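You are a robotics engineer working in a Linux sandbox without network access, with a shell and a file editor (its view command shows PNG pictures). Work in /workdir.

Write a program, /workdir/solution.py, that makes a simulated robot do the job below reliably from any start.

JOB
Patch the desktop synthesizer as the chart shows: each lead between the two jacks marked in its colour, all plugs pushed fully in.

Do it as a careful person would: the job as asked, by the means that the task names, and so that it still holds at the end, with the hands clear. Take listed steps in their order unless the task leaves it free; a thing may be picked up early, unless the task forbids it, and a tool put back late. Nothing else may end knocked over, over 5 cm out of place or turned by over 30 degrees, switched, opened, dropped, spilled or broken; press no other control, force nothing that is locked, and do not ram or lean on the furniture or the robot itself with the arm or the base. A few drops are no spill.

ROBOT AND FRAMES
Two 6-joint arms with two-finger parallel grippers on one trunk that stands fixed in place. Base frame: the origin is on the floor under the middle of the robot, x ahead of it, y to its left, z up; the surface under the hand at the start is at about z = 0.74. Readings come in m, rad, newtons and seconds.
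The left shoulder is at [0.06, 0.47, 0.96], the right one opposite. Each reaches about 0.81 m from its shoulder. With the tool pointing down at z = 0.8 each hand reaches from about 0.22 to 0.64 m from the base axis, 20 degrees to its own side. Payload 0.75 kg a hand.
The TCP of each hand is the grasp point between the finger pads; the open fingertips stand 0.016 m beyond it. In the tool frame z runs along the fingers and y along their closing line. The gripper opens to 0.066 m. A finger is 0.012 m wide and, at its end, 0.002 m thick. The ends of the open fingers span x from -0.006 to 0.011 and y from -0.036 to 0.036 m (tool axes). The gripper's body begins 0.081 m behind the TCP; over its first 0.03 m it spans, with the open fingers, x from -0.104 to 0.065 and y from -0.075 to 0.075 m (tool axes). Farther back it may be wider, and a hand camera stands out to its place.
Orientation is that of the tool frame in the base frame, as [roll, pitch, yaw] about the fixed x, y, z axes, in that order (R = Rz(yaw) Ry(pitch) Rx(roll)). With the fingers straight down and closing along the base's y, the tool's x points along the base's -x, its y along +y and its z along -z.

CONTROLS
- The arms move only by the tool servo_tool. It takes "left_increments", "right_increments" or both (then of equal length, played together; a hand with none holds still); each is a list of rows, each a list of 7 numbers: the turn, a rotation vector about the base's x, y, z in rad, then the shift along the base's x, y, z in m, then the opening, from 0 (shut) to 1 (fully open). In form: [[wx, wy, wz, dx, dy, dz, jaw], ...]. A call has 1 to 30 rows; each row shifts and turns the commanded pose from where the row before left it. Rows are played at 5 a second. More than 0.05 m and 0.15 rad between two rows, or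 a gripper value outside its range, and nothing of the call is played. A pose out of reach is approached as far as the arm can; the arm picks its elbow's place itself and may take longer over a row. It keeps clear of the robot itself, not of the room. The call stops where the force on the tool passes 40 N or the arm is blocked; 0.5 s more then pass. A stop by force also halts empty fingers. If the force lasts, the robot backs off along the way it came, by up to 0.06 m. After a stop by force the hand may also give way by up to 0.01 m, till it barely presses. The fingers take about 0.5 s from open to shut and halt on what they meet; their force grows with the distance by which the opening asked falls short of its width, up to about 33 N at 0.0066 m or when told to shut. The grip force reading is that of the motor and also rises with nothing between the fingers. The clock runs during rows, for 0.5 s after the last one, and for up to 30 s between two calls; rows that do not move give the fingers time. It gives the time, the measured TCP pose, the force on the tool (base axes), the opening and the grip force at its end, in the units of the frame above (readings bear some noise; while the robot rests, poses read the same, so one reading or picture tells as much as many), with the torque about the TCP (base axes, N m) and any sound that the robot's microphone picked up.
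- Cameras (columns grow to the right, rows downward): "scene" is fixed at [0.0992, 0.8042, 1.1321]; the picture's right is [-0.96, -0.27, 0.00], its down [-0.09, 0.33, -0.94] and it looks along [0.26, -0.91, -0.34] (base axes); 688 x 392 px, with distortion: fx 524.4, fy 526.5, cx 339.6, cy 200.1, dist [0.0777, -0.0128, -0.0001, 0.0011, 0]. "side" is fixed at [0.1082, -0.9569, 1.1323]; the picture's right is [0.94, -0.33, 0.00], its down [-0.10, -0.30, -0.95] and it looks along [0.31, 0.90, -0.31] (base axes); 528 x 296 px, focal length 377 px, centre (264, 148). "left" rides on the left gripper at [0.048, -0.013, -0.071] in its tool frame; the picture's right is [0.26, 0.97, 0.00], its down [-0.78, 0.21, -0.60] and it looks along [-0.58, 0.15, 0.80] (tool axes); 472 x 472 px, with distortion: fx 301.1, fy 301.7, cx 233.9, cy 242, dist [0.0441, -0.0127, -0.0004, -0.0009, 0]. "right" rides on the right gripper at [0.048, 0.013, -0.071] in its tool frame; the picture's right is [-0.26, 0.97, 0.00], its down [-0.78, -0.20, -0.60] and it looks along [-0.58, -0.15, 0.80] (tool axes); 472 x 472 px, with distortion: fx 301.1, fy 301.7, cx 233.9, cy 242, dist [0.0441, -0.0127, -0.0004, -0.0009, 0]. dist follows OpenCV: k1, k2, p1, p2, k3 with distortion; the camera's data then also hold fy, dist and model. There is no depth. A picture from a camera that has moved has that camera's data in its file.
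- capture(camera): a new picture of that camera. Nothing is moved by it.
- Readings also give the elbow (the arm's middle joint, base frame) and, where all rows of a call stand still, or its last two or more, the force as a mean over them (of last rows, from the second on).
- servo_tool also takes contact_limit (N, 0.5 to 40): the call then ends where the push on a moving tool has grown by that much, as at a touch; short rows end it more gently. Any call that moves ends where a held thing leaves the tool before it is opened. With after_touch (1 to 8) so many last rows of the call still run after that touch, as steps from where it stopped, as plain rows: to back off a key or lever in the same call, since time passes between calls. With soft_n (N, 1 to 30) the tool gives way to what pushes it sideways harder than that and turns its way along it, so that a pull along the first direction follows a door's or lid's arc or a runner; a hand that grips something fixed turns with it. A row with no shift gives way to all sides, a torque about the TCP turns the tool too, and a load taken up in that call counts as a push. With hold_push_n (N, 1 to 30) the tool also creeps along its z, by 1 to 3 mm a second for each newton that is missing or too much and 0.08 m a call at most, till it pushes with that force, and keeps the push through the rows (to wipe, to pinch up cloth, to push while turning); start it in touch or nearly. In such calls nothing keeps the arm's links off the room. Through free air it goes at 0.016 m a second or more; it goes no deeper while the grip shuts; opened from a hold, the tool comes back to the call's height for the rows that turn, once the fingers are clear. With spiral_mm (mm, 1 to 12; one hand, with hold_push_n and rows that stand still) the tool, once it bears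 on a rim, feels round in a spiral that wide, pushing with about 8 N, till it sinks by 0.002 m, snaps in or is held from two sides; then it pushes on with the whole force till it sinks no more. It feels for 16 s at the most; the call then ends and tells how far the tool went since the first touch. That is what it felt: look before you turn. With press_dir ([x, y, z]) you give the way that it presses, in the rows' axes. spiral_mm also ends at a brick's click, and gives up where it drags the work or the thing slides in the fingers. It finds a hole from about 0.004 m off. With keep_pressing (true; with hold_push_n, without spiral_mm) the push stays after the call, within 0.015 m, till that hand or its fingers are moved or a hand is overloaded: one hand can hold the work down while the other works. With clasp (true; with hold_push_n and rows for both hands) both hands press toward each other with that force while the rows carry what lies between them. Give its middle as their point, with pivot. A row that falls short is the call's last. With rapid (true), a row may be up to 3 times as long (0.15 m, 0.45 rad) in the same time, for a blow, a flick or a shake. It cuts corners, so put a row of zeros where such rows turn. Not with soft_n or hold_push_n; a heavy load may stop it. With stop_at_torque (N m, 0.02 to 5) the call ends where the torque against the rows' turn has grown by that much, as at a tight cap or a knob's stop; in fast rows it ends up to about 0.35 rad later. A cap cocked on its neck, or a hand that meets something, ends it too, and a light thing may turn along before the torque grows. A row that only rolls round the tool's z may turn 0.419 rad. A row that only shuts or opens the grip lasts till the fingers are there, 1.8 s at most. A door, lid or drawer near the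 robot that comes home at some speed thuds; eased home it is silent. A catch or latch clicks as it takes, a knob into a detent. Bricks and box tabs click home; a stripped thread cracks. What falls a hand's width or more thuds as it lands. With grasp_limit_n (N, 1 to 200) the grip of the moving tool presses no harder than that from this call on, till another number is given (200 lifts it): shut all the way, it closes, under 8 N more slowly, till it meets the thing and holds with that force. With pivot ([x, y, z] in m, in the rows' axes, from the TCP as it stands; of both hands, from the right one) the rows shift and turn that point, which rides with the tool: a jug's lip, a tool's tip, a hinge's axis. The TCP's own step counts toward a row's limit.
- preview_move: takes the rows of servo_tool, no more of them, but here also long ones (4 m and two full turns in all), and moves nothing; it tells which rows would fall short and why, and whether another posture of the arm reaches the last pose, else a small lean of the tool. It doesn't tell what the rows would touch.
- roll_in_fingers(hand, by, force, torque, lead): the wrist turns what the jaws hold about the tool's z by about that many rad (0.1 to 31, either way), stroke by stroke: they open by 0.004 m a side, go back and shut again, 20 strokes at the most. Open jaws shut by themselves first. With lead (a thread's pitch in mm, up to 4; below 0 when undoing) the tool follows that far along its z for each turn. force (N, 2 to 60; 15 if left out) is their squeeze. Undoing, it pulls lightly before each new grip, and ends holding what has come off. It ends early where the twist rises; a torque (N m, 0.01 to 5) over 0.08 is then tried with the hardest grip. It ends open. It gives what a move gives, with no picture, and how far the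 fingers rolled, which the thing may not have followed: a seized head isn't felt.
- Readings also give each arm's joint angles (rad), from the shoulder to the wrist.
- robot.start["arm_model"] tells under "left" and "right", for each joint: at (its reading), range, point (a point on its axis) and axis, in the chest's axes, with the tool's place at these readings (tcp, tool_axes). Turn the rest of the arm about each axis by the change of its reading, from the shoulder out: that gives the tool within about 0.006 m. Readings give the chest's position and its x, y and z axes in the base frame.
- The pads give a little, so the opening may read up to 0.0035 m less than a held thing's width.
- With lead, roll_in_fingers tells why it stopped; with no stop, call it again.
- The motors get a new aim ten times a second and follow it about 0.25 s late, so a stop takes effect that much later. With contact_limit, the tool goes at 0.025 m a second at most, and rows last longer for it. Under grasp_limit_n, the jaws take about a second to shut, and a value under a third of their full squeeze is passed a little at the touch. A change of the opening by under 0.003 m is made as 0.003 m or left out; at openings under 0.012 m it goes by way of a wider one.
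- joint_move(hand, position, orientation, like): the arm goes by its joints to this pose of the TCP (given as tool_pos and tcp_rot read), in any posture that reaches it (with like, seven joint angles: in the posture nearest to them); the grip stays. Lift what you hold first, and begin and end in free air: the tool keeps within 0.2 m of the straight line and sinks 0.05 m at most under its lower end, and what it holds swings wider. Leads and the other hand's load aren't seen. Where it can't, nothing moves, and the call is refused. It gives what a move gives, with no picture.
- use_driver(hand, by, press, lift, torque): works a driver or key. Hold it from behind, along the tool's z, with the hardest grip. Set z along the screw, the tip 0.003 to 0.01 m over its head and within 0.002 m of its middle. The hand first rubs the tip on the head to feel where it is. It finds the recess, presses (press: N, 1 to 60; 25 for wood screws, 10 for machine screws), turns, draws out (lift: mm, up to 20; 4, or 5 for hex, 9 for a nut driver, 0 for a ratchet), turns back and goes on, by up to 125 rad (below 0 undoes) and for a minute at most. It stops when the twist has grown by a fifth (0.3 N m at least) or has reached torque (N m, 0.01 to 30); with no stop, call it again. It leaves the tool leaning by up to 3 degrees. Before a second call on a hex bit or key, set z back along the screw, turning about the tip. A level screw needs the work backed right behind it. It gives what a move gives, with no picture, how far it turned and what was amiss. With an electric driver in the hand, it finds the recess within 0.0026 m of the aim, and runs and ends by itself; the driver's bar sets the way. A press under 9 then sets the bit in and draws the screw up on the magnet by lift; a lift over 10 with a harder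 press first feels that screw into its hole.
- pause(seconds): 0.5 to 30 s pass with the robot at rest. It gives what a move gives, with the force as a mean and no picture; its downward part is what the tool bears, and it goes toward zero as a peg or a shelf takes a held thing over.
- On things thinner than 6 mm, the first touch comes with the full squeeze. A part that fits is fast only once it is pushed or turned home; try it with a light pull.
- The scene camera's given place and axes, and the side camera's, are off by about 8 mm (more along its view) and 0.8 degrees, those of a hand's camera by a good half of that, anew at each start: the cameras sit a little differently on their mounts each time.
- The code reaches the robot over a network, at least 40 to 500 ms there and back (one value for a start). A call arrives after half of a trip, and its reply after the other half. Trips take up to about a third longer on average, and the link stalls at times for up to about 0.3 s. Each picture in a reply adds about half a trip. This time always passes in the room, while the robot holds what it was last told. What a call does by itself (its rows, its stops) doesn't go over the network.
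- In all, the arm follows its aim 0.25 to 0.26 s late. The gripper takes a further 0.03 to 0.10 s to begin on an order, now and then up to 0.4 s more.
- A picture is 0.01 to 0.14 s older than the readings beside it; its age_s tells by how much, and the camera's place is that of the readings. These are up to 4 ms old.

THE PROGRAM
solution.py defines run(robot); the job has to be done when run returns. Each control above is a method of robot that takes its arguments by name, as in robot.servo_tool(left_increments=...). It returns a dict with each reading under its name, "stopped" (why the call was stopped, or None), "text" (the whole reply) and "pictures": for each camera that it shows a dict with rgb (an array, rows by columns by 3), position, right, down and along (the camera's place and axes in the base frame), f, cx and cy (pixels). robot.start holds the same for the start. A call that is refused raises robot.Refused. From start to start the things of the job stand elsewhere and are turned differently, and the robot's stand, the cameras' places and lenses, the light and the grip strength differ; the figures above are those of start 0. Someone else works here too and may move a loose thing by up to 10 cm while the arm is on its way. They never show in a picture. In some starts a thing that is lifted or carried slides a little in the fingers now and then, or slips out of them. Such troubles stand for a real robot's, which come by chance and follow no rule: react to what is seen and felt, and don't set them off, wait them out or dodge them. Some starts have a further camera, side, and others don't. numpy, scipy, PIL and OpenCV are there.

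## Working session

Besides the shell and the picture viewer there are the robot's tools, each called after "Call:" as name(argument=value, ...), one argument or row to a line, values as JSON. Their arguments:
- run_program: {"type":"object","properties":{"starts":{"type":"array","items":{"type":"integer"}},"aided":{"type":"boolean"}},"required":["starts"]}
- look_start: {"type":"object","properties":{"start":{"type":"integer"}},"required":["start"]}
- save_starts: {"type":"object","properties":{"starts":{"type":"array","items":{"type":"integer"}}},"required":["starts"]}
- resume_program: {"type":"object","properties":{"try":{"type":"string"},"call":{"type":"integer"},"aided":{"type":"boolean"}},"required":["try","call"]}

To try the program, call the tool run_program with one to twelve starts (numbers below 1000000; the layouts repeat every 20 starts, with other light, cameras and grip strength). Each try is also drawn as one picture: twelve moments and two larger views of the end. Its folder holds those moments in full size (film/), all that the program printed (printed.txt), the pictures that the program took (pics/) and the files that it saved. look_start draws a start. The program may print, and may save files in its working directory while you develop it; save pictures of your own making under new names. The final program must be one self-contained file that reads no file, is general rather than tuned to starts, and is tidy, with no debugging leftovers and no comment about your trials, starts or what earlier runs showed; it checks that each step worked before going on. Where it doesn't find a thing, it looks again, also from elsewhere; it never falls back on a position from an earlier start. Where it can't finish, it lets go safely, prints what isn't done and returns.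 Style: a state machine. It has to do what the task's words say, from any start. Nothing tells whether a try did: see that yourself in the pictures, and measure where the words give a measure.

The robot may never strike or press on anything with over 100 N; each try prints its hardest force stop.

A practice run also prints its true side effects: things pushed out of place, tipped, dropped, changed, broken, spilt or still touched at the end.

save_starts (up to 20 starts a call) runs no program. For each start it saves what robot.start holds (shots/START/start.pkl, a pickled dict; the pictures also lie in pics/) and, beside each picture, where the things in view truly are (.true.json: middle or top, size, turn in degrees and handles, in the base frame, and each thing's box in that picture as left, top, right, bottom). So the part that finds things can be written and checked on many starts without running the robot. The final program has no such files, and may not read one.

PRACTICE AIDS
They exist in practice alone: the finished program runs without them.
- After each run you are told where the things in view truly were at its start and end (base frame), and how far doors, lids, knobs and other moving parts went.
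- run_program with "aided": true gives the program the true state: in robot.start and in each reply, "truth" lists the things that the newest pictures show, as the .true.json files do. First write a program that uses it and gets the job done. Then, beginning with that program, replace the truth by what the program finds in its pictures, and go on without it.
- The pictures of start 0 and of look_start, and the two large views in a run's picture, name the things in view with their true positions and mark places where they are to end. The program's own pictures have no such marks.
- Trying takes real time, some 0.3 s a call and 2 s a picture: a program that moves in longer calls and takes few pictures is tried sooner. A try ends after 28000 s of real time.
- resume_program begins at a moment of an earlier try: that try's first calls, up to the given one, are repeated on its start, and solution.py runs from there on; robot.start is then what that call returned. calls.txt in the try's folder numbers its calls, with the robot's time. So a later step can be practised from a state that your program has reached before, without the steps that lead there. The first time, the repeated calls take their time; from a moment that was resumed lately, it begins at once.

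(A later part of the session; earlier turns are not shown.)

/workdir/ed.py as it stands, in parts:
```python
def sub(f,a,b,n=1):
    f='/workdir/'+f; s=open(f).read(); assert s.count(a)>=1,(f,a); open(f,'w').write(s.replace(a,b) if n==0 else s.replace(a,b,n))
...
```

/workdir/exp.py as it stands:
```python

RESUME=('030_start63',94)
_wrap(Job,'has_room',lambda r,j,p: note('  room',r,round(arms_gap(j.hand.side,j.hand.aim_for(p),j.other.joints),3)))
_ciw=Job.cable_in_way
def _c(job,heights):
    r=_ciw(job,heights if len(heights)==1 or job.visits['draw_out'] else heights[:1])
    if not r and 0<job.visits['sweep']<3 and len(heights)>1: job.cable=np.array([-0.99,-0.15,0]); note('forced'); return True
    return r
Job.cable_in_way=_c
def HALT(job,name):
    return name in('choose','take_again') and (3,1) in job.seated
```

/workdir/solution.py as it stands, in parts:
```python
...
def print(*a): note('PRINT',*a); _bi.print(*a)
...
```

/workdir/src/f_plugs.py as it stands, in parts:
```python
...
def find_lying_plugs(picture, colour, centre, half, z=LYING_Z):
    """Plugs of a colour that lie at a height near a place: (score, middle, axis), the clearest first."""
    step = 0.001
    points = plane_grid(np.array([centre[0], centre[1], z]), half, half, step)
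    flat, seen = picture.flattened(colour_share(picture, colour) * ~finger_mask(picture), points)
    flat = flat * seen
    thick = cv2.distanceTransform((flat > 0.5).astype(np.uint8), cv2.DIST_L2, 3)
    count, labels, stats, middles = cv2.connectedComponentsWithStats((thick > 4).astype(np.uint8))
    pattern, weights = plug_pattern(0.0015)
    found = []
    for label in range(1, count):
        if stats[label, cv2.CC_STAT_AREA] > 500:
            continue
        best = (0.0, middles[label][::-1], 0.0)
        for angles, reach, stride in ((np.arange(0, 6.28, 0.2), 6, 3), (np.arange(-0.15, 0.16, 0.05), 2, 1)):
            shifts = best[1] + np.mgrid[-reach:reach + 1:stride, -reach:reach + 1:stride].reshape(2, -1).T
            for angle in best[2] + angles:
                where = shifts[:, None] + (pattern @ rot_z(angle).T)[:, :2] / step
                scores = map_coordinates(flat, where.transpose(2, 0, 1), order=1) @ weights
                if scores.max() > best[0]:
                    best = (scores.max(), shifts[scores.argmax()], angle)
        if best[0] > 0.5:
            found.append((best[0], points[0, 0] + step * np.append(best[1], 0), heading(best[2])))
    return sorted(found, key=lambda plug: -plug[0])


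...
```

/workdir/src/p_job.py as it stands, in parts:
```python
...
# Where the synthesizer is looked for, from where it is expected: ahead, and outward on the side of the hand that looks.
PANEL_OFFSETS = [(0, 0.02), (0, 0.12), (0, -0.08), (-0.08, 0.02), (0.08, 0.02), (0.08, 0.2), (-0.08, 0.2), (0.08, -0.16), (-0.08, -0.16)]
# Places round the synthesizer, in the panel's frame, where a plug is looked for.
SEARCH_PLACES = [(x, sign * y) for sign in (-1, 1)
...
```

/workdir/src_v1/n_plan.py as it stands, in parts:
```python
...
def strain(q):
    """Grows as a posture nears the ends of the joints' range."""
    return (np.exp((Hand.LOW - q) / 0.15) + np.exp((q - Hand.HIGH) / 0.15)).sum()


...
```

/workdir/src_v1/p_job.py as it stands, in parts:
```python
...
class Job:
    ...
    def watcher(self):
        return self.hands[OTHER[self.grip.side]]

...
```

```bash
cd /workdir; : > exp.py; cp -r src src_034; cat src/[a-y]_*.py > solution.py; cat > /tmp/unused.py <<'EOF'
import ast,collections,re
src=open('/workdir/solution.py').read(); T=ast.parse(src)
used=collections.Counter(n.id for n in ast.walk(T) if isinstance(n,ast.Name) and isinstance(n.ctx,ast.Load))
attrs=collections.Counter(n.attr for n in ast.walk(T) if isinstance(n,ast.Attribute) and isinstance(n.ctx,ast.Load))
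for n in T.body:
    if isinstance(n,(ast.Import,ast.ImportFrom)): names=[(a.asname or a.name).split('.')[0] for a in n.names]
    elif isinstance(n,(ast.FunctionDef,ast.ClassDef)): names=[n.name]
    elif isinstance(n,ast.Assign): names=[x.id for t in n.targets for x in ast.walk(t) if isinstance(x,ast.Name)]
    else: names=[]
    for k in names:
        if not used[k]: print('unused',k)
    if isinstance(n,ast.ClassDef):
        for m in n.body:
            if isinstance(m,ast.FunctionDef) and not attrs[m.name] and not m.name.startswith('__'): print('unused method',n.name,m.name)
for a in {n.attr for n in ast.walk(T) if isinstance(n,ast.Attribute) and isinstance(n.ctx,ast.Store)}:
    if not attrs[a]: print('attr never read',a)
import builtins
for f in ast.walk(T):
    if isinstance(f,ast.FunctionDef):
        st={n.id for n in ast.walk(f) if isinstance(n,ast.Name) and isinstance(n.ctx,ast.Store)}|{a.arg for a in f.args.args}
        ld={n.id for n in ast.walk(f) if isinstance(n,ast.Name) and isinstance(n.ctx,ast.Load)}
        for k in st-ld-{'_','self'}: print('local unused',f.name,k)
allst={n.id for n in ast.walk(T) if isinstance(n,ast.Name) and isinstance(n.ctx,ast.Store)}|{n.arg for n in ast.walk(T) if isinstance(n,ast.arg)}|{n.name for n in ast.walk(T) if isinstance(n,(ast.FunctionDef,ast.ClassDef,ast.ExceptHandler))}|{(a.asname or a.name).split('.')[0] for n in ast.walk(T) if isinstance(n,(ast.Import,ast.ImportFrom)) for a in n.names}
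print('undefined',[k for k in used if k not in allst and not hasattr(builtins,k)])
print(max(map(len,src.split('\n'))), len(src.split('\n')), re.findall(r'open\(|pickle|truth|debug|TODO|trial run',src))
EOF
python /tmp/unused.py; cat src/a_geom.py src/b_cam.py src/c_calib.py
```

```text
unused block_diag
local unused find_lying_plugs labels
undefined []
145 2155 []
"""Patch the desktop synthesizer as its chart shows."""

import itertools
from collections import Counter, namedtuple
from contextlib import suppress

import cv2
import numpy as np
from scipy.linalg import block_diag
from scipy.ndimage import map_coordinates
from scipy.spatial.distance import cdist
from scipy.spatial.transform import Rotation

# --------------------------------------------------------------------------
# Shapes of the things (metres)
# --------------------------------------------------------------------------

SIDES = ("left", "right")
OTHER = {"left": "right", "right": "left"}
INWARD = {"left": -1.0, "right": 1.0}   # the way along y from a shoulder to the middle
UP = np.array([0.0, 0.0, 1.0])

MAT_Z = 0.749
PANEL_Z = 0.7915
# Jacks and knobs as (column, row): columns count from the left, rows from the back.
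JACKS = [(column, row) for column in range(6) for row in (1, 2)] + [(3, 0)]
KNOBS = [(column, 0) for column in range(6) if column != 3]
COLUMN_PITCH, ROW_PITCH = 0.052, 0.042
RING_RADIUS = 0.0064
HOLE_RADIUS = 0.002


def grid_place(spot):
    """Place of a jack or knob in the panel's frame (x to the back, y to the left)."""
    column, row = spot
    return np.array([(1 - row) * ROW_PITCH, (2.5 - column) * COLUMN_PITCH, 0.0])


JACK_PLACES = np.array([grid_place(jack) for jack in JACKS])


# --------------------------------------------------------------------------
# Geometry and kinematics
# --------------------------------------------------------------------------

def rot_x(angle):
    c, s = np.cos(angle), np.sin(angle)
    return np.array([[1, 0, 0], [0, c, -s], [0, s, c]])


def rot_y(angle):
    c, s = np.cos(angle), np.sin(angle)
    return np.array([[c, 0, s], [0, 1, 0], [-s, 0, c]])


def rot_z(angle):
    c, s = np.cos(angle), np.sin(angle)
    return np.array([[c, -s, 0], [s, c, 0], [0, 0, 1]])


def turn(vector):
    return Rotation.from_rotvec(vector).as_matrix()


def turn_between(start, end):
    """Rotation vector, in the base's axes, that takes one orientation to another."""
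    return Rotation.from_matrix(end @ start.T).as_rotvec()


def unit(vector):
    vector = np.asarray(vector, float)
    return vector / np.linalg.norm(vector, axis=-1, keepdims=True)


def wrap(angle):
    return (angle + np.pi) % (2 * np.pi) - np.pi


def heading(azimuth):
    return np.array([np.cos(azimuth), np.sin(azimuth), 0.0])


def leaning(azimuth, lean):
    """Tool axes with the fingers leaning from straight down toward an azimuth."""
    return rot_z(azimuth) @ rot_y(-lean) @ np.diag([-1.0, 1.0, -1.0])


UPPER_ARM = np.array([0.05955, 0.0, 0.3])
FOREARM = 0.3
HAND = 0.1997
WRIST_RANGE = 0.12, 0.6     # from the shoulder; with a straighter elbow, friction would read as a great force
WRIST_TO_TOOL = np.array([[0.0, 0.0, 1.0], [0.0, 1.0, 0.0], [-1.0, 0.0, 0.0]])


def shoulder(side):
    return np.array([0.06, -0.47 * INWARD[side], 0.96])


def links(side, q):
    """Origin and axes of each of the six links."""
    sign = INWARD[side]
    base = rot_z(sign * q[0])
    upper = base @ rot_y(q[1])
    fore = upper @ rot_y(q[2] - np.pi / 2)
    roll = fore @ rot_x(sign * q[3])
    pitch = roll @ rot_y(q[4])
    hand = pitch @ rot_x(sign * q[5])
    start = shoulder(side)
    elbow = start + upper @ UPPER_ARM
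    wrist = elbow + FOREARM * fore[:, 0]
    return [start, start, elbow, wrist, wrist, wrist], [base, upper, fore, roll, pitch, hand]


def forward(side, q):
    origins, axes = links(side, q)
    return origins[5] + HAND * axes[5][:, 0], axes[5] @ WRIST_TO_TOOL


def inverse(side, pos, rot):
    """Joint angles (elbow up, wrist bent forward) for a tool pose; out of reach, for the nearest one."""
    sign = INWARD[side]
    wrist = pos - HAND * rot[:, 2] - shoulder(side)
    span, upper = np.clip(np.linalg.norm(wrist), *WRIST_RANGE), np.linalg.norm(UPPER_ARM)
    wrist = span * unit(wrist)
    azimuth, out = np.arctan2(wrist[1], wrist[0]), np.hypot(wrist[0], wrist[1])
    cosine = (upper ** 2 + span ** 2 - FOREARM ** 2) / (2 * upper * span)
    rise = np.arctan2(wrist[2], out) + np.arccos(cosine)
    slope = np.arctan2(wrist[2] - upper * np.sin(rise), out - upper * np.cos(rise))
    lean = np.arctan2(UPPER_ARM[2], UPPER_ARM[0]) - rise
    m = (rot_z(azimuth) @ rot_y(-slope)).T @ rot @ WRIST_TO_TOOL.T
    return np.array([sign * azimuth, lean, np.pi / 2 - slope - lean,
                     sign * np.arctan2(m[1, 0], -m[2, 0]), np.arccos(np.clip(m[0, 0], -1, 1)),
                     sign * np.arctan2(m[0, 1], m[0, 2])])


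def hinges(side, q):
    """A point on each joint's axis, and the axis."""
    origins, axes = links(side, q)
    sign = INWARD[side]
    return np.array(origins), np.array([sign * axes[0][:, 2], axes[1][:, 1], axes[2][:, 1],
                                        sign * axes[3][:, 0], axes[4][:, 1], sign * axes[5][:, 0]])


def downward_torques(side, q, point):
    """The torque about each joint of one newton that acts downward at a point."""
    origins, axes = hinges(side, q)
    return -np.cross(axes, point - origins)[:, 2]


def gravity_torques(side, q):
    """Rough load on each joint in N m; the joints flex in proportion to it."""
    origins, axes = links(side, q)
    masses = [(1, 0.80, (0.02, 0, 0.226)), (2, 1.11, (0.148, 0, 0)),
              (4, 0.41, (0.047, 0, 0.011)), (5, 0.59, (0.113, 0, 0.024))]
    return sum(9.81 * mass * downward_torques(side, q, origins[link] + axes[link] @ centre) * (np.arange(6) <= link)
               for link, mass, centre in masses)

# --------------------------------------------------------------------------
# Pictures
# --------------------------------------------------------------------------

class Picture:
    """A picture with its camera; pos and rot hold the best known pose of the camera."""

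    def __init__(self, raw, side=None, joints=None, opening=None):
        self.side, self.joints, self.opening = side, joints, opening
        self.rgb = np.asarray(raw["rgb"], np.float32)
        self.grey = self.rgb.mean(axis=2)
        self.smooth = cv2.GaussianBlur(self.rgb, (0, 0), 0.7)
        self.focal = np.array([raw["f"], raw.get("fy", raw["f"])])
        self.centre = np.array([raw["cx"], raw["cy"]])
        self.dist = np.array(raw.get("dist", np.zeros(5)), float)
        left, _, right = np.linalg.svd(np.column_stack([raw["right"], raw["down"], raw["along"]]))
        self.read_pos, self.read_rot = np.array(raw["position"], float), left @ right
        self.pos, self.rot = self.read_pos, self.read_rot
        self.jacks = []     # the free jacks that were made out in it

    def pixels(self, points, pose=None):
        """Where points appear; those behind the camera land far outside the picture."""
        pos, rot = pose or (self.pos, self.rot)
        local = (np.asarray(points, float) - pos) @ rot
        depth = np.maximum(local[..., 2], 1e-4)
        x, y = local[..., 0] / depth, local[..., 1] / depth
        k1, k2, p1, p2, k3 = self.dist
        r2 = np.minimum(x * x + y * y, 2.0)
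        radial = 1 + r2 * (k1 + r2 * (k2 + r2 * k3))
        bent = np.stack([x * radial + 2 * p1 * x * y + p2 * (r2 + 2 * x * x),
                         y * radial + 2 * p2 * x * y + p1 * (r2 + 2 * y * y)], axis=-1)
        return np.where(local[..., 2:] > 1e-3, bent * self.focal + self.centre, -1e4)

    def rays(self, pixels):
        matrix = np.array([[self.focal[0], 0, self.centre[0]], [0, self.focal[1], self.centre[1]], [0, 0, 1]])
        flat = cv2.undistortPoints(np.array(pixels, float).reshape(-1, 1, 2), matrix, self.dist)[:, 0]
        return unit(np.column_stack([flat, np.ones(len(flat))])) @ self.rot.T

    def on_level(self, pixels, z):
        rays = self.rays(pixels)
        return self.pos + rays * ((z - self.pos[2]) / rays[:, 2:])

    def inside(self, pixels, margin=2):
        limit = np.array(self.grey.shape[::-1]) - 1 - margin
        return np.all((pixels >= margin) & (pixels <= limit), axis=-1)

    def sample(self, image, pixels):
        where = [pixels[..., 1], pixels[..., 0]]
        if image.ndim == 2:
            return map_coordinates(image, where, order=1, mode="nearest")
        return np.stack([map_coordinates(image[..., k], where, order=1, mode="nearest") for k in range(3)], axis=-1)

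    def flattened(self, image, points):
        """The image seen at a grid of points, and which of them lie within the picture."""
        pixels = self.pixels(points).astype(np.float32)
        return cv2.remap(image, pixels, None, cv2.INTER_LINEAR, borderMode=cv2.BORDER_REPLICATE), self.inside(pixels)


def plane_grid(centre, half_x, half_y, step, axes=np.eye(3)):
    """Points of a plane; the first index runs along its x, the second along its y."""
    xs = np.arange(-round(half_x / step), round(half_x / step) + 1) * step
    ys = np.arange(-round(half_y / step), round(half_y / step) + 1) * step
    return centre + xs[:, None, None] * axes[:, 0] + ys[None, :, None] * axes[:, 1]


def peak_offset(before, at, after):
    """Offset of a parabola's top from the middle one of three samples."""
    return np.clip(0.5 * (before - after) / np.minimum(before - 2 * at + after, -1e-9), -0.5, 0.5)


def strongest(profiles):
    """Fractional index and height of each row's largest value."""
    rows = np.arange(len(profiles))
    best = np.clip(profiles.argmax(axis=1), 1, profiles.shape[1] - 2)
    height = profiles[rows, best]
    return best + peak_offset(profiles[rows, best - 1], height, profiles[rows, best + 1]), height


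def robust_fit(residuals, prior, covariance):
    """Most likely parameters, their covariance, and the misfit that is left; residuals come in units of their noise."""
    x = np.array(prior, float)
    information = np.linalg.inv(covariance)
    for _ in range(10):
        r = residuals(x)
        slopes = np.column_stack([(residuals(x + 1e-6 * e) - r) / 1e-6 for e in np.eye(len(x))])
        weights = 1 / (1 + (r / 2.5) ** 2)
        total = information + slopes.T @ (weights[:, None] * slopes)
        x = x - np.linalg.solve(total, slopes.T @ (weights * r) + information @ (x - prior))
    return x, np.linalg.inv(total), (x - prior) @ information @ (x - prior) - 2.5 ** 2 * np.log(weights).sum()

# --------------------------------------------------------------------------
# Calibration: where the panel is, and where hands and cameras truly are
# --------------------------------------------------------------------------

class Calibration:
    """A Kalman filter over the panel's place and each arm's errors.

    An arm has joint offsets, flex under gravity, a camera that sits a little
    off its mount, and play, which is forgotten as the joints move.
    """

    PANEL = np.array([0.3, 0.3, 0.0003, 0.3])
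    SHIFTED_PANEL = np.array([0.01, 0.01, 0.0003, 0.05])
    OFFSET = np.radians([1.0, 0.7, 0.9, 2.5, 2.0, 3.0])
    FLEX = np.radians([0.01, 0.06, 0.12, 0.3, 0.3, 0.01])
    MOUNT = np.array([0.003] * 3 + [0.006] * 3)
    PLAY = np.radians([0.06, 0.06, 0.08, 0.15, 0.15, 0.15])
    MOST_MISFIT = 25    # jacks that misfit by more are not where the panel is thought to be

    def __init__(self, mounts):
        self.mounts = mounts
        arm_spread = np.concatenate([self.OFFSET, self.FLEX, self.MOUNT, self.PLAY])
        self.x = np.concatenate([[0.43, 0.0, PANEL_Z, 0.0], np.zeros(2 * len(arm_spread))])
        self.cov = np.diag(np.concatenate([self.PANEL, arm_spread, arm_spread]) ** 2)
        self.joints = {}

    @staticmethod
    def _first(side):
        return 4 + 24 * SIDES.index(side)

    def _reduction(self, side, q):
        """Matrix from the state to (panel, joint errors, camera's mount) in one posture."""
        first = self._first(side)
        matrix = np.zeros((16, len(self.x)))
        matrix[:4, :4] = np.eye(4)
        matrix[4:10, first:first + 6] = matrix[4:10, first + 18:first + 24] = np.eye(6)
        matrix[4:10, first + 6:first + 12] = np.diag(gravity_torques(side, q))
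        matrix[10:, first + 12:first + 18] = np.eye(6)
        return matrix

    def moved(self, side, q):
        """Let the play of the joints that have moved become uncertain again."""
        change = np.abs(q - self.joints.get(side, q))
        keep = np.ones(len(self.x))
        play = slice(self._first(side) + 18, self._first(side) + 24)
        keep[play] = np.exp(-(change + 0.2 * change.max() + 0.003) / 0.25)
        self.x = self.x * keep
        self.cov = self.cov * np.outer(keep, keep)
        self.cov[play, play] += np.diag((1 - keep[play] ** 2) * self.PLAY ** 2)
        self.joints[side] = q

    def shift_panel(self, centre, yaw):
        """Give the panel a new place, which is known only roughly."""
        self.x[[0, 1, 3]] = centre[0], centre[1], yaw
        self.cov[:4, :] = self.cov[:, :4] = 0.0
        self.cov[:4, :4] = np.diag(self.SHIFTED_PANEL ** 2)

    @staticmethod
    def _shifted(side, q, errors, pos, rot):
        read_pos, read_rot = forward(side, q)
        true_pos, true_rot = forward(side, q + errors)
        change = true_rot @ read_rot.T
        return true_pos + change @ (pos - read_pos), change @ rot

    def true_pose(self, side, q, pos, rot):
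        return self._shifted(side, q, (self._reduction(side, q) @ self.x)[4:10], pos, rot)

    def read_joints(self, side, pos, rot):
        """What the joints read when the tool truly has this pose."""
        q = inverse(side, pos, rot)
        return q - (self._reduction(side, q) @ self.x)[4:10]

    def camera_in_tool(self, side, errors=None):
        if errors is None:
            errors = self.x[self._first(side) + 12:self._first(side) + 18]
        pos, rot = self.mounts[side]
        return pos + errors[:3], turn(errors[3:]) @ rot

    def _tool(self, picture, reduced):
        mount_pos, mount_rot = self.mounts[picture.side]
        rot = picture.read_rot @ mount_rot.T
        return self._shifted(picture.side, picture.joints, reduced[4:10], picture.read_pos - rot @ mount_pos, rot)

    def _camera(self, picture, reduced):
        pos, rot = self._tool(picture, reduced)
        mount_pos, mount_rot = self.camera_in_tool(picture.side, reduced[10:])
        return pos + rot @ mount_pos, rot @ mount_rot

    def place(self, picture):
        """Give a picture the best known poses of its camera and of its hand."""
        reduced = self._reduction(picture.side, picture.joints) @ self.x
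        picture.pos, picture.rot = self._camera(picture, reduced)
        picture.tool_pos, picture.tool_rot = self._tool(picture, reduced)
        picture.mount = self.camera_in_tool(picture.side)
        return picture

    def _update(self, picture, residuals, most=np.inf):
        """Take in what a picture shows, unless it misfits by more than this; gives whether it was taken in."""
        matrix = self._reduction(picture.side, picture.joints)
        prior, spread = matrix @ self.x, matrix @ self.cov @ matrix.T
        found, left, misfit = robust_fit(residuals, prior, spread)
        if misfit > most:
            return False
        gain = self.cov @ matrix.T @ np.linalg.inv(spread)
        self.x = self.x + gain @ (found - prior)
        self.cov = self.cov - gain @ (spread - left) @ gain.T
        self.cov = (self.cov + self.cov.T) / 2
        self.place(picture)
        return True

    def saw_jacks(self, picture, seen):
        """Take in the pixel of each jack that was seen; gives whether they fit."""
        local, pixels = np.array([grid_place(jack) for jack in seen]), np.array(list(seen.values()))

        def residuals(reduced):
            places = reduced[:3] + local @ rot_z(reduced[3]).T
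            return (picture.pixels(places, self._camera(picture, reduced)) - pixels).ravel() / 0.25

        return self._update(picture, residuals, self.MOST_MISFIT + 2 * len(seen))

    def saw_fingers(self, picture, points, pixels, normals):
        def residuals(reduced):
            seen = picture.pixels(points, self.camera_in_tool(picture.side, reduced[10:]))
            return ((seen - pixels) * normals).sum(axis=1) / 0.8

        self._update(picture, residuals)

    @property
    def centre(self):
        return self.x[:3].copy()

    @property
    def yaw(self):
        return self.x[3]

    def from_panel(self, local):
        return self.x[:3] + np.asarray(local, float) @ rot_z(self.yaw).T

    def to_panel(self, points):
        return (np.asarray(points, float) - self.x[:3]) @ rot_z(self.yaw)

    def jack(self, jack):
        return self.from_panel(grid_place(jack))
```

```bash
cd /workdir; cat src/d_panel.py src/e_fingers.py src/g_chart.py; sed -n 140,262p src/n_plan.py
```

```text
# --------------------------------------------------------------------------
# Seeing the panel
# --------------------------------------------------------------------------

def ring_pattern(step):
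    radius = np.linalg.norm(plane_grid(np.zeros(3), 0.009, 0.009, step), axis=2)
    ring = np.clip((RING_RADIUS - radius) / step + 0.5, 0, 1) * np.clip((radius - HOLE_RADIUS) / step + 0.5, 0, 1)
    return cv2.GaussianBlur(ring.astype(np.float32), (0, 0), 0.0005 / step)


def find_rings(picture, centre, half_x, half_y):
    """Places at the panel's height that look like a jack: a bright ring round a dark hole."""
    step = 0.001
    points = plane_grid(centre, half_x, half_y, step)
    flat, seen = picture.flattened(picture.grey, points)
    pattern = ring_pattern(step)
    border = len(pattern) // 2
    match = np.pad(cv2.matchTemplate(flat, pattern, cv2.TM_CCOEFF_NORMED), border)
    match *= cv2.erode(seen.astype(np.uint8), np.ones((11, 11), np.uint8))
    peaks = np.argwhere((match > 0.72) & (match >= cv2.dilate(match, np.ones((9, 9), np.uint8))))
    found = []
    for i, j in peaks:
        patch = flat[i - border:i + border + 1, j - border:j + border + 1]
        bright, dark = np.median(patch[pattern > 0.8]), np.median(patch[pattern < 0.05])
        hole = flat[i - 1:i + 2, j - 1:j + 2].min()
        if bright > 1.4 * dark + 10 and hole < bright - 0.2 * (bright - dark):
            found.append(points[i, j])
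    return np.reshape(found, (-1, 3))


def ring_centre(picture, guess):
    """Pixel of a ring's centre, from a circle through its outer edge; None if it isn't clear."""
    angles = np.linspace(0, 2 * np.pi, 36, endpoint=False)
    spokes = np.column_stack([np.cos(angles), np.sin(angles), np.zeros(len(angles))])
    radii = RING_RADIUS + np.linspace(-0.002, 0.002, 17)
    centre = np.array(guess, float)
    for _ in range(3):
        pixels = picture.pixels(centre + radii[None, :, None] * spokes[:, None, :])
        profiles = picture.sample(picture.grey, pixels)
        index, drop = strongest(profiles[:, :-4] - profiles[:, 4:])
        reach = np.interp(index + 2, np.arange(len(radii)), radii)
        good = picture.inside(pixels).all(axis=1) & (drop > max(5.0, 0.3 * np.percentile(drop, 75)))
        if good.sum() < 18:
            return None
        design = np.column_stack([spokes[:, :2], np.ones(len(angles))])
        weights = good * 1.0
        for _ in range(6):
            fit = np.linalg.lstsq(np.vstack([design * weights[:, None], [0, 0, 1.5]]),
                                  np.append(reach * weights, 1.5 * RING_RADIUS), rcond=None)[0]
            miss = np.abs(design @ fit - reach)
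            weights = good / (1 + (miss / 0.0003) ** 2)
        centre[:2] += fit[:2]
    if (good & (miss < 0.0004)).sum() < 20 or abs(fit[2] - RING_RADIUS) > 0.0007:
        return None
    return picture.pixels(centre)


def match_grid(picture, rings):
    """The jack of each ring that is one, with no knowledge of the panel's place; empty if in doubt."""
    grid, flat = JACK_PLACES[:, :2], rings[:, :2]
    results = {}
    for a, b in itertools.permutations(range(len(flat)), 2):
        step = flat[b] - flat[a]
        if abs(np.linalg.norm(step) - COLUMN_PITCH) > 0.006 or step[1] < 0.035:
            continue
        axes = np.array([[step[1], -step[0]], step]) / COLUMN_PITCH
        for anchor in grid:
            places = flat[a] + (grid - anchor) @ axes
            for tolerance in (0.009, 0.006, 0.004):
                gaps = np.linalg.norm(places[:, None] - flat[None], axis=2)
                hit, ring = gaps.min(axis=1) < tolerance, gaps.argmin(axis=1)
                if hit.sum() < 4 or len(set(grid[hit, 0])) < 2:
                    break
                design = np.column_stack([grid, np.ones(len(grid))])
                places = design @ np.linalg.lstsq(design[hit], flat[ring[hit]], rcond=None)[0]
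            else:
                pixels = picture.pixels(np.column_stack([places, np.full(len(places), rings[0, 2])]))
                missing = ~hit & picture.inside(pixels, 10) & ~behind_fingers(picture, pixels, 8)
                pairs = {JACKS[k]: rings[ring[k]] for k in np.flatnonzero(hit)}
                results[tuple(np.round(places.mean(axis=0) / 0.001))] = (hit.sum() - missing.sum(), pairs)
    ranked = sorted(results.items(), key=lambda item: -item[1][0])
    if not ranked:
        return {}
    place, (score, pairs) = ranked[0]
    rival = max((other for where, (other, _) in ranked if np.linalg.norm(np.subtract(where, place)) > 20), default=0)
    return pairs if score >= max(5, rival + 2) else {}


def match_near(calibration, rings, jacks):
    """The rings that lie near the expected places of these jacks, all off by about as much."""
    offsets = rings[None] - np.array([calibration.jack(jack) for jack in jacks])[:, None]
    near = offsets[np.linalg.norm(offsets, axis=2) < 0.017]
    if len(near) == 0:
        return {}
    votes = (cdist(near, near) < 0.006).sum(axis=1)
    gaps = np.linalg.norm(offsets - near[np.argmax(votes - 20 * np.linalg.norm(near, axis=1))], axis=2)
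    return {jack: rings[gap.argmin()] for jack, gap in zip(jacks, gaps) if gap.min() < 0.008}


def measure_rings(calibration, picture, places):
    """Correct the calibration with the jacks that are seen at about these places; gives them, if they fit."""
    pixels = {jack: pixel for jack, place in places.items() if (pixel := ring_centre(picture, place)) is not None}
    return list(pixels) if pixels and calibration.saw_jacks(picture, pixels) else []


def locate_panel(calibration, picture):
    """Find the empty panel anywhere in a picture, and correct the calibration with it; gives the jacks that were seen."""
    below = picture.on_level([picture.centre - [0, 60]], PANEL_Z)[0]
    return measure_rings(calibration, picture, match_grid(picture, find_rings(picture, below, 0.25, 0.32)))


def layout_scores(picture, layouts, rings, seated):
    """How well each of many layouts of the jacks accounts for the rings and for the seated plugs in a picture."""
    free = layouts[:, [jack not in seated for jack in JACKS]]
    gaps, pixels = np.linalg.norm(free[:, :, None] - rings, axis=3).min(axis=2), picture.pixels(free)
    breadth = picture.focal[0] * RING_RADIUS * (picture.pos[2] - PANEL_Z) / ((free - picture.pos) ** 2).sum(axis=2)
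    missing = (gaps > 0.006) & (breadth > 2.7) & picture.inside(pixels, 10) & ~behind_fingers(picture, pixels, 8)
    scores = np.exp(-(gaps / 0.004) ** 2).sum(axis=1) - 0.8 * missing.sum(axis=1)
    for colour in set(seated.values()):
        pixels = picture.pixels(layouts[:, [seated.get(jack) == colour for jack in JACKS]] + BARREL_HALF * UP)
        scores += (picture.sample(colour_share(picture, colour), pixels) * picture.inside(pixels)).sum(axis=1)
    return scores


def shifted_place(calibration, picture, rings, seated):
    """The panel's middle and yaw, if a picture shows clearly that they are not the known ones."""
    anchors = [(ring, jack) for ring in rings if ring_centre(picture, ring) is not None for jack in JACKS if jack not in seated]
    if not anchors:
        return None
    places = [(calibration.centre, calibration.yaw)] + [(ring - rot_z(yaw) @ grid_place(jack), yaw) for ring, jack in anchors
                                                        for yaw in calibration.yaw + np.linspace(-0.5, 0.5, 51)]
    layouts = np.array([centre + JACK_PLACES @ rot_z(yaw).T for centre, yaw in places])
    scores = layout_scores(picture, layouts, rings, seated)
    best = scores.argmax()
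    rivals = np.linalg.norm(layouts - layouts[best], axis=2).mean(axis=1) > 0.025
    return places[best] if scores[best] > max(scores[0] + 0.9, scores[rivals].max() + 1.4) else None


def track_panel(calibration, picture, seated):
    """Correct the calibration with the free jacks that a picture shows, also if the panel has been shifted; gives them."""
    rings, free = find_rings(picture, calibration.centre, 0.18, 0.27), [jack for jack in JACKS if jack not in seated]
    matched = match_near(calibration, rings, free)
    seen = measure_rings(calibration, picture, matched) if 3 * len(matched) >= len(rings) else []
    if not seen and (place := shifted_place(calibration, picture, rings, seated)) is not None:
        calibration.shift_panel(*place)
        seen = measure_rings(calibration, picture, match_near(calibration, rings, free))
    return seen


# --------------------------------------------------------------------------
# Seeing the fingers
# --------------------------------------------------------------------------

# A fingertip in tool axes: its two corners, its thickness, and how it widens toward the hand.
TIP_FRONT, TIP_BACK, TIP_Z, TIP_THICKNESS = 0.0072, -0.0026, 0.016, 0.002
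FRONT_SLOPE, OUTER_SLOPE, BACK_SLOPE, INNER_SLOPE = 0.217, 0.413, 0.346, 0.093
FULL_OPENING = 0.066
PAD = np.array([0.0023, 0.0, 0.0095])   # where a held plug's axis crosses the fingertips


def finger_edges(opening, sign):
    """The three edges of a finger's outline as its hand's camera sees it: start, run, way inward."""
    inner = sign * opening / 2
    return [(np.array([TIP_FRONT, inner + sign * TIP_THICKNESS, TIP_Z]),
             0.02 * np.array([FRONT_SLOPE, sign * OUTER_SLOPE, -1.0]), np.array([-1.0, 0.0, 0.0])),
            (np.array([TIP_FRONT, inner, TIP_Z]),
             np.array([TIP_BACK - TIP_FRONT, 0.0, 0.0]), np.array([0.0, sign, -1.0])),
            (np.array([TIP_BACK, inner, TIP_Z]),
             0.035 * np.array([-BACK_SLOPE, sign * INNER_SLOPE, -1.0]), np.array([0.0, sign, 0.0]))]


def edge_pixels(picture, points, runs, inward, pose=None):
    """Pixels of points on an outline, and the outline's outward normals there."""
    pixels = picture.pixels(points, pose)
    along = unit(picture.pixels(points + 1e-4 * unit(runs), pose) - pixels + 1e-9)
    normals = np.column_stack([along[:, 1], -along[:, 0]])
    within = picture.pixels(points + 1e-4 * inward, pose) - pixels
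    return pixels, normals * -np.sign((within * normals).sum(axis=1))[:, None]


def find_edges(picture, image, pixels, normals, reach):
    """The steepest rise of an image along each normal: its pixel and its height."""
    offsets = np.arange(-reach - 1, reach + 1.01, 0.5)
    profiles = picture.sample(image, pixels[:, None] + offsets[None, :, None] * normals[:, None])
    index, height = strongest(profiles[:, 4:] - profiles[:, :-4])
    return pixels + (0.5 * index - reach)[:, None] * normals, height * picture.inside(pixels)


def behind_fingers(picture, pixels, margin):
    """Which pixels are covered by the fingers, or lie within a margin of them."""
    covered = np.zeros(np.shape(pixels)[:-1], bool)
    for sign in (-1, 1):
        starts, runs, inward = map(np.array, zip(*finger_edges(picture.opening, sign)))
        middles, normals = edge_pixels(picture, starts + runs / 2, runs, inward, picture.mount)
        covered |= (((pixels[..., None, :] - middles) * normals).sum(axis=-1) < margin).all(axis=-1)
    return covered


def finger_mask(picture):
    return behind_fingers(picture, np.dstack(np.indices(picture.grey.shape)[::-1]), 2)


def measure_fingers(calibration, picture):
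    """Correct the camera's mount with the dark fingers' outline against a lighter ground."""
    samples = [(start + share * run, run, inward) for sign in (-1, 1)
               for start, run, inward in finger_edges(picture.opening, sign)
               for share in np.linspace(0.15, 0.85, 8)]
    points, runs, inward = map(np.array, zip(*samples))
    pixels, normals = edge_pixels(picture, points, runs, inward, picture.mount)
    smooth = cv2.GaussianBlur(picture.grey, (0, 0), 1.0)
    shifts = np.mgrid[-30:31, -30:31].reshape(2, -1).T
    for finger in np.split(np.arange(len(points)), 2):
        trial = pixels[finger] + shifts[:, None]
        outer, inner = (picture.sample(smooth, trial + way * normals[finger]) + 15 for way in (2, -2))
        pixels[finger] += shifts[np.clip(np.log(outer / inner), -0.1, 0.3).sum(axis=1).argmax()]
    pixels, heights = find_edges(picture, smooth, pixels, normals, 4)
    good = heights > 6
    if good.sum() >= 30:
        calibration.saw_fingers(picture, points[good], pixels[good], normals[good])


# --------------------------------------------------------------------------
# Reading the chart
# --------------------------------------------------------------------------

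# The chart leans back behind the synthesizer; its drawing of the panel, in the panel's frame.
CHART_MIDDLE, CHART_SLOPE = np.array([0.255, 0.0, 0.089]), 1.04
CHART_SCALE = 1.23


def find_discs(picture, points):
    """Coloured discs on a dark ground, in a plane given as a millimetre grid: (colour, place)."""
    radius = np.hypot(*np.mgrid[-15:16, -15:16])
    disc, around = np.uint8(radius <= 6), np.float32(np.abs(radius - 13.5) <= 1)
    around /= around.sum()
    grey, seen = picture.flattened(picture.grey, points)
    if not seen.any():
        return []
    paper = np.percentile(grey[seen], 90)
    dark = cv2.filter2D(np.float32(seen & (grey < 0.6 * paper)), -1, around) > 0.6
    found = []
    for colour in COLOURS:
        share = picture.flattened(colour_share(picture, colour), points)[0] * seen
        if colour == "white":
            share = share * (grey > 0.7 * paper)
        inner = cv2.erode(share, disc)
        marked = dark & (inner > 0.5) & (inner - cv2.filter2D(share, -1, around) > 0.25)
        middles = cv2.connectedComponentsWithStats(marked.astype(np.uint8))[3][1:]
        found += [(colour, 0.001 * middle[::-1]) for middle in middles]
    return found


def read_chart(calibration, picture):
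    """The colour of each jack whose mark a picture shows; empty unless the marks fit the jacks in one way only."""
    points = plane_grid(calibration.from_panel(CHART_MIDDLE), 0.2, 0.32, 0.001, rot_z(calibration.yaw) @ rot_y(-CHART_SLOPE))
    discs = find_discs(picture, points)
    places = np.array([place for _, place in discs])
    grid = JACK_PLACES[:, :2]
    design = np.column_stack([grid, np.ones(len(grid))])
    readings = set()
    for scale, place, anchor in itertools.product(CHART_SCALE * np.array([1.0, 0.85, 1.15]), places, grid):
        expected = place + scale * (grid - anchor)
        for tolerance in (0.018, 0.012, 0.006):
            gaps = np.linalg.norm(expected[:, None] - places[None], axis=2)
            hit, disc = gaps.min(axis=1) < tolerance, gaps.argmin(axis=1)
            if hit.sum() < 7:
                break
            expected = design @ np.linalg.lstsq(design[hit], places[disc[hit]], rcond=None)[0]
        else:
            readings.add(tuple((JACKS[k], discs[disc[k]][0]) for k in np.flatnonzero(hit)))
    best, rival = (sorted(readings, key=len, reverse=True) + [(), ()])[:2]
    return dict(best) if len(best) >= 10 and len(best) > len(rival) else {}


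# --------------------------------------------------------------------------
# Choosing where the hands meet, watch and lay down
# --------------------------------------------------------------------------

Meeting = namedtuple("Meeting", "pose grip roll")   # the giver's pose, and how the taker grips
STAND_OFF = 0.035


def taking_pose(held, giver_pose, grip, roll):
    """Tool pose of a grip on a plug that the other hand holds."""
    plug = Plug(held.colour, placed(held.middle, giver_pose), giver_pose[1] @ held.axis)
    return pose_on(plug, grip, roll, giver_pose[1][:, 1])


def taking_gaps(held, grip, roll):
    """How far the taker's fingertips, and the rest of it, stay from the hand that gives a plug."""
    pose, fingers = taking_pose(held, (np.zeros(3), np.eye(3)), grip, roll), finger_points(RELEASE_OPENING)
    taker_body, taker_fingers = placed(BODY_POINTS, pose), placed(fingers, pose)
    return (cdist(taker_fingers, fingers).min(),
            min(cdist(taker_body, np.vstack([BODY_POINTS, fingers])).min(), cdist(taker_fingers, BODY_POINTS).min()))


def takings(held, giver_grip):
    """The grips with which the other hand can take a held plug without touching the giver: (cost, grip, roll)."""
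    side = OTHER[giver_grip.side]
    grips = ([Grip(side, ON_BARREL, SWING, 0.0)] if giver_grip.at == ON_PIN
             else [Grip(side, ON_PIN, swing, 0.0) for swing in (1.85, -1.85, 2.15, -2.15)])
    found = []
    for grip, roll in itertools.product(grips, np.arange(-np.pi, np.pi, np.pi / 12)):
        tips, bodies = taking_gaps(held, grip, roll)
        if abs(np.sin(roll)) > 0.6 and tips > 0.003 and bodies > 0.03:
            found.append((np.cos(roll) ** 2 + 2 * np.exp((0.005 - tips) / 0.003) + np.exp((0.03 - bodies) / 0.015), grip, roll))
    return found


def best_meeting(giver, taker, held, giver_grip, anchor):
    """Where to pass a plug from hand to hand, in the air before the synthesizer; anchor is the lead's other end."""

    def effort(hand, pose):
        q = hand.posture(pose)
        if q is None or placed(BODY_POINTS, pose)[:, 2].min() < TRAVEL_Z - 0.03:
            return np.inf
        return hand.strain(q) + 0.15 * np.abs(q - hand.joints)[3:].sum()

    offers = []
    for y, azimuth, lean, spin in itertools.product((-0.06, 0.0, 0.06), np.arange(0.3, 2.2, 0.45), np.arange(0.2, 1.3, 0.25),
                                                    np.arange(-np.pi, np.pi, np.pi / 8)):
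        middle = np.array([max(giver.calibration.centre[0] - 0.11, 0.29), y, TRAVEL_Z + 0.01])
        rot = leaning(INWARD[giver.side] * azimuth, lean) @ rot_z(spin)
        pose = middle - rot @ held.middle, rot
        cable = 1 + rot @ held.axis @ unit(anchor - middle + 0.3 * UP) + np.exp((np.linalg.norm(anchor - middle) - 0.33) / 0.04)
        offers.append((effort(giver, pose) + cable, pose))
    least, best, options = np.inf, None, takings(held, giver_grip)
    for offer, pose in sorted(offers, key=lambda entry: entry[0]):
        for cost, grip, roll in options:
            if offer + cost < least:
                taking = taking_pose(held, pose, grip, roll)
                cost += offer + (effort(taker, taking) + effort(taker, drawn_back(taking, 3 * STAND_OFF))) / 2
                if cost < least:
                    least, best = cost, Meeting(pose, grip, roll)
    if best is None:
        raise Trouble(f"there is no way to pass the {held.colour} plug to the {taker.side} hand")
    return best


def laying_place(hand, grip, colour, anchor, seated, avoid):
    """Where to lay a held plug on the mat, if anywhere: in the open, in its cable's reach, away from the places to avoid."""
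    calibration = hand.calibration
    spots = [(-0.115, y) for y in np.arange(-0.3, 0.31, 0.03)] + [(x, y) for x in (-0.06, 0.0) for y in (-0.28, -0.23, 0.23, 0.28)]
    best = (np.inf, None)
    for spot, yaw in itertools.product(spots, np.arange(-np.pi, np.pi, np.pi / 8)):
        laid = Plug(colour, calibration.from_panel([*spot, LYING_Z - PANEL_Z]), heading(yaw))
        span = np.linalg.norm(anchor - laid.middle)
        crowding = sum(4 * np.exp(-(np.linalg.norm(place - laid.middle) / 0.06) ** 2) for place in avoid)
        cost = crowding + np.exp((span - 0.3) / 0.015) + unit(anchor - laid.middle) @ laid.axis - 4 * min(abs(spot[1]), 0.23)
        if cost < best[0]:
            best = min(best, (cost + pick_cost(hand, laid, grip, seated), laid), key=lambda entry: entry[0])
    return best[1]


def orbit_pose(hand, plug, seated):
    """A pose from which a hand that looks at a plug sees it from another side; None if there is none."""
    calibration, (pos, rot) = hand.calibration, hand.pose()
    views = []
    for angle in (0.6, -0.6, 0.4, -0.4):
        change = turn(angle * unit(plug.axis * [1, 1, 0]))
        pose = plug.middle + change @ (pos - plug.middle), change @ rot
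        q = hand.posture(pose)
        if q is not None and room_gap(calibration, placed(OPEN_HAND, pose), seated) > 0.01:
            sight = np.linspace(plug.middle, placed(calibration.camera_in_tool(hand.side)[0], pose), 40)
            views.append((hand.strain(q) - 3 * abs(angle) + 3 * (room_gap(calibration, sight, seated) < 0.005), angle, pose))
    return min(views)[2] if views else None


def sight_gap(calibration, eye, target, seated):
    """How near a line of sight passes to the seated plugs."""
    return min(post_gaps(calibration.to_panel(np.linspace(target, eye, 40)), seated, BARREL_RADIUS, 0.04), default=1.0)


def watch_poses(watcher, holder_pose, holder_q, jack, seated):
    """Poses from which one hand sees from the side how the other meets a jack, the best first."""
    calibration, ring = watcher.calibration, watcher.calibration.jack(jack)
    facing, inward = azimuth_of(holder_pose[1]), INWARD[watcher.side]
    views = []
    for angle, lean, distance in itertools.product(np.arange(1.2, 2.55, 0.1), (0.45, 0.6, 0.75, 0.9), (0.18, 0.21, 0.24, 0.28, 0.33)):
        pose = watcher.pose_to_see(ring + 0.015 * UP, leaning(facing + inward * angle, lean), distance)
        q = watcher.posture(pose)
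        if q is None:
            continue
        apart = arms_gap(watcher.side, q, holder_q)
        if apart < 0.04 or room_gap(calibration, placed(OPEN_HAND, pose)) < 0.045:
            continue
        eye = placed(calibration.camera_in_tool(watcher.side)[0], pose)
        hidden = np.clip(1 - sight_gap(calibration, eye, ring, seated) / 0.014, 0, 1)
        views.append((watcher.strain(q) + 4 * hidden + ((angle - 1.95) / 0.35) ** 2 + ((lean - 0.75) / 0.3) ** 2 + distance / 0.08, angle, pose))
    views.sort(key=lambda view: view[0])
    unlike = []
    for _, angle, pose in views:
        if all(abs(angle - other) > 0.15 for other, _ in unlike):
            unlike.append((angle, pose))
    return [pose for _, pose in unlike]
```

```bash
cd /workdir; cat > /tmp/e.py <<'EOF'
from ed import *
sub('src/a_geom.py','from scipy.linalg import block_diag\n','')
sub('src/f_plugs.py','count, labels, stats, middles','count, _, stats, middles')
sub('src/p_job.py','''PANEL_OFFSETS = [(0, 0.02), (0, 0.12), (0, -0.08), (-0.08, 0.02), (0.08, 0.02), (0.08, 0.2), (-0.08, 0.2), (0.08, -0.16), (-0.08, -0.16)]''','''PANEL_OFFSETS = [(0, 0.02), (0, 0.12), (0, -0.08), (-0.08, 0.02), (0.08, 0.02),
                 (0.08, 0.2), (-0.08, 0.2), (0.08, -0.16), (-0.08, -0.16)]''')
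sub('src/n_plan.py','''        views.append((watcher.strain(q) + 4 * hidden + ((angle - 1.95) / 0.35) ** 2 + ((lean - 0.75) / 0.3) ** 2 + distance / 0.08, angle, pose))
''','''        unusual = ((angle - 1.95) / 0.35) ** 2 + ((lean - 0.75) / 0.3) ** 2 + distance / 0.08
        views.append((watcher.strain(q) + 4 * hidden + unusual, angle, pose))
''')
EOF
PYTHONPATH=. python /tmp/e.py; cat src/[a-y]_*.py > solution.py; python /tmp/unused.py; awk 'length>134{print FILENAME": "FNR": "length}' solution.py; python -c "
import solution; print(solution.run)"; sed -n '/def check_hold/,/def anchor/p' solution.py; cp solution.py final_a.py
```

```text
undefined []
141 2156 []
solution.py: 845: 135
solution.py: 1800: 137
solution.py: 2068: 141
<function run at 0x7f9be4ea7100>
    def check_hold(self):
        if not self.hand.holds(gripped_width(self.grip)):
            raise Trouble(f"the {self.colour} plug slipped out")

    def next_with_plug(self):
        self.check_hold()
        return self.carry if is_ready(self.grip, self.way.side) else self.offer if is_passed(self.grip, self.way.side) else self.lay

    def anchor(self):
```

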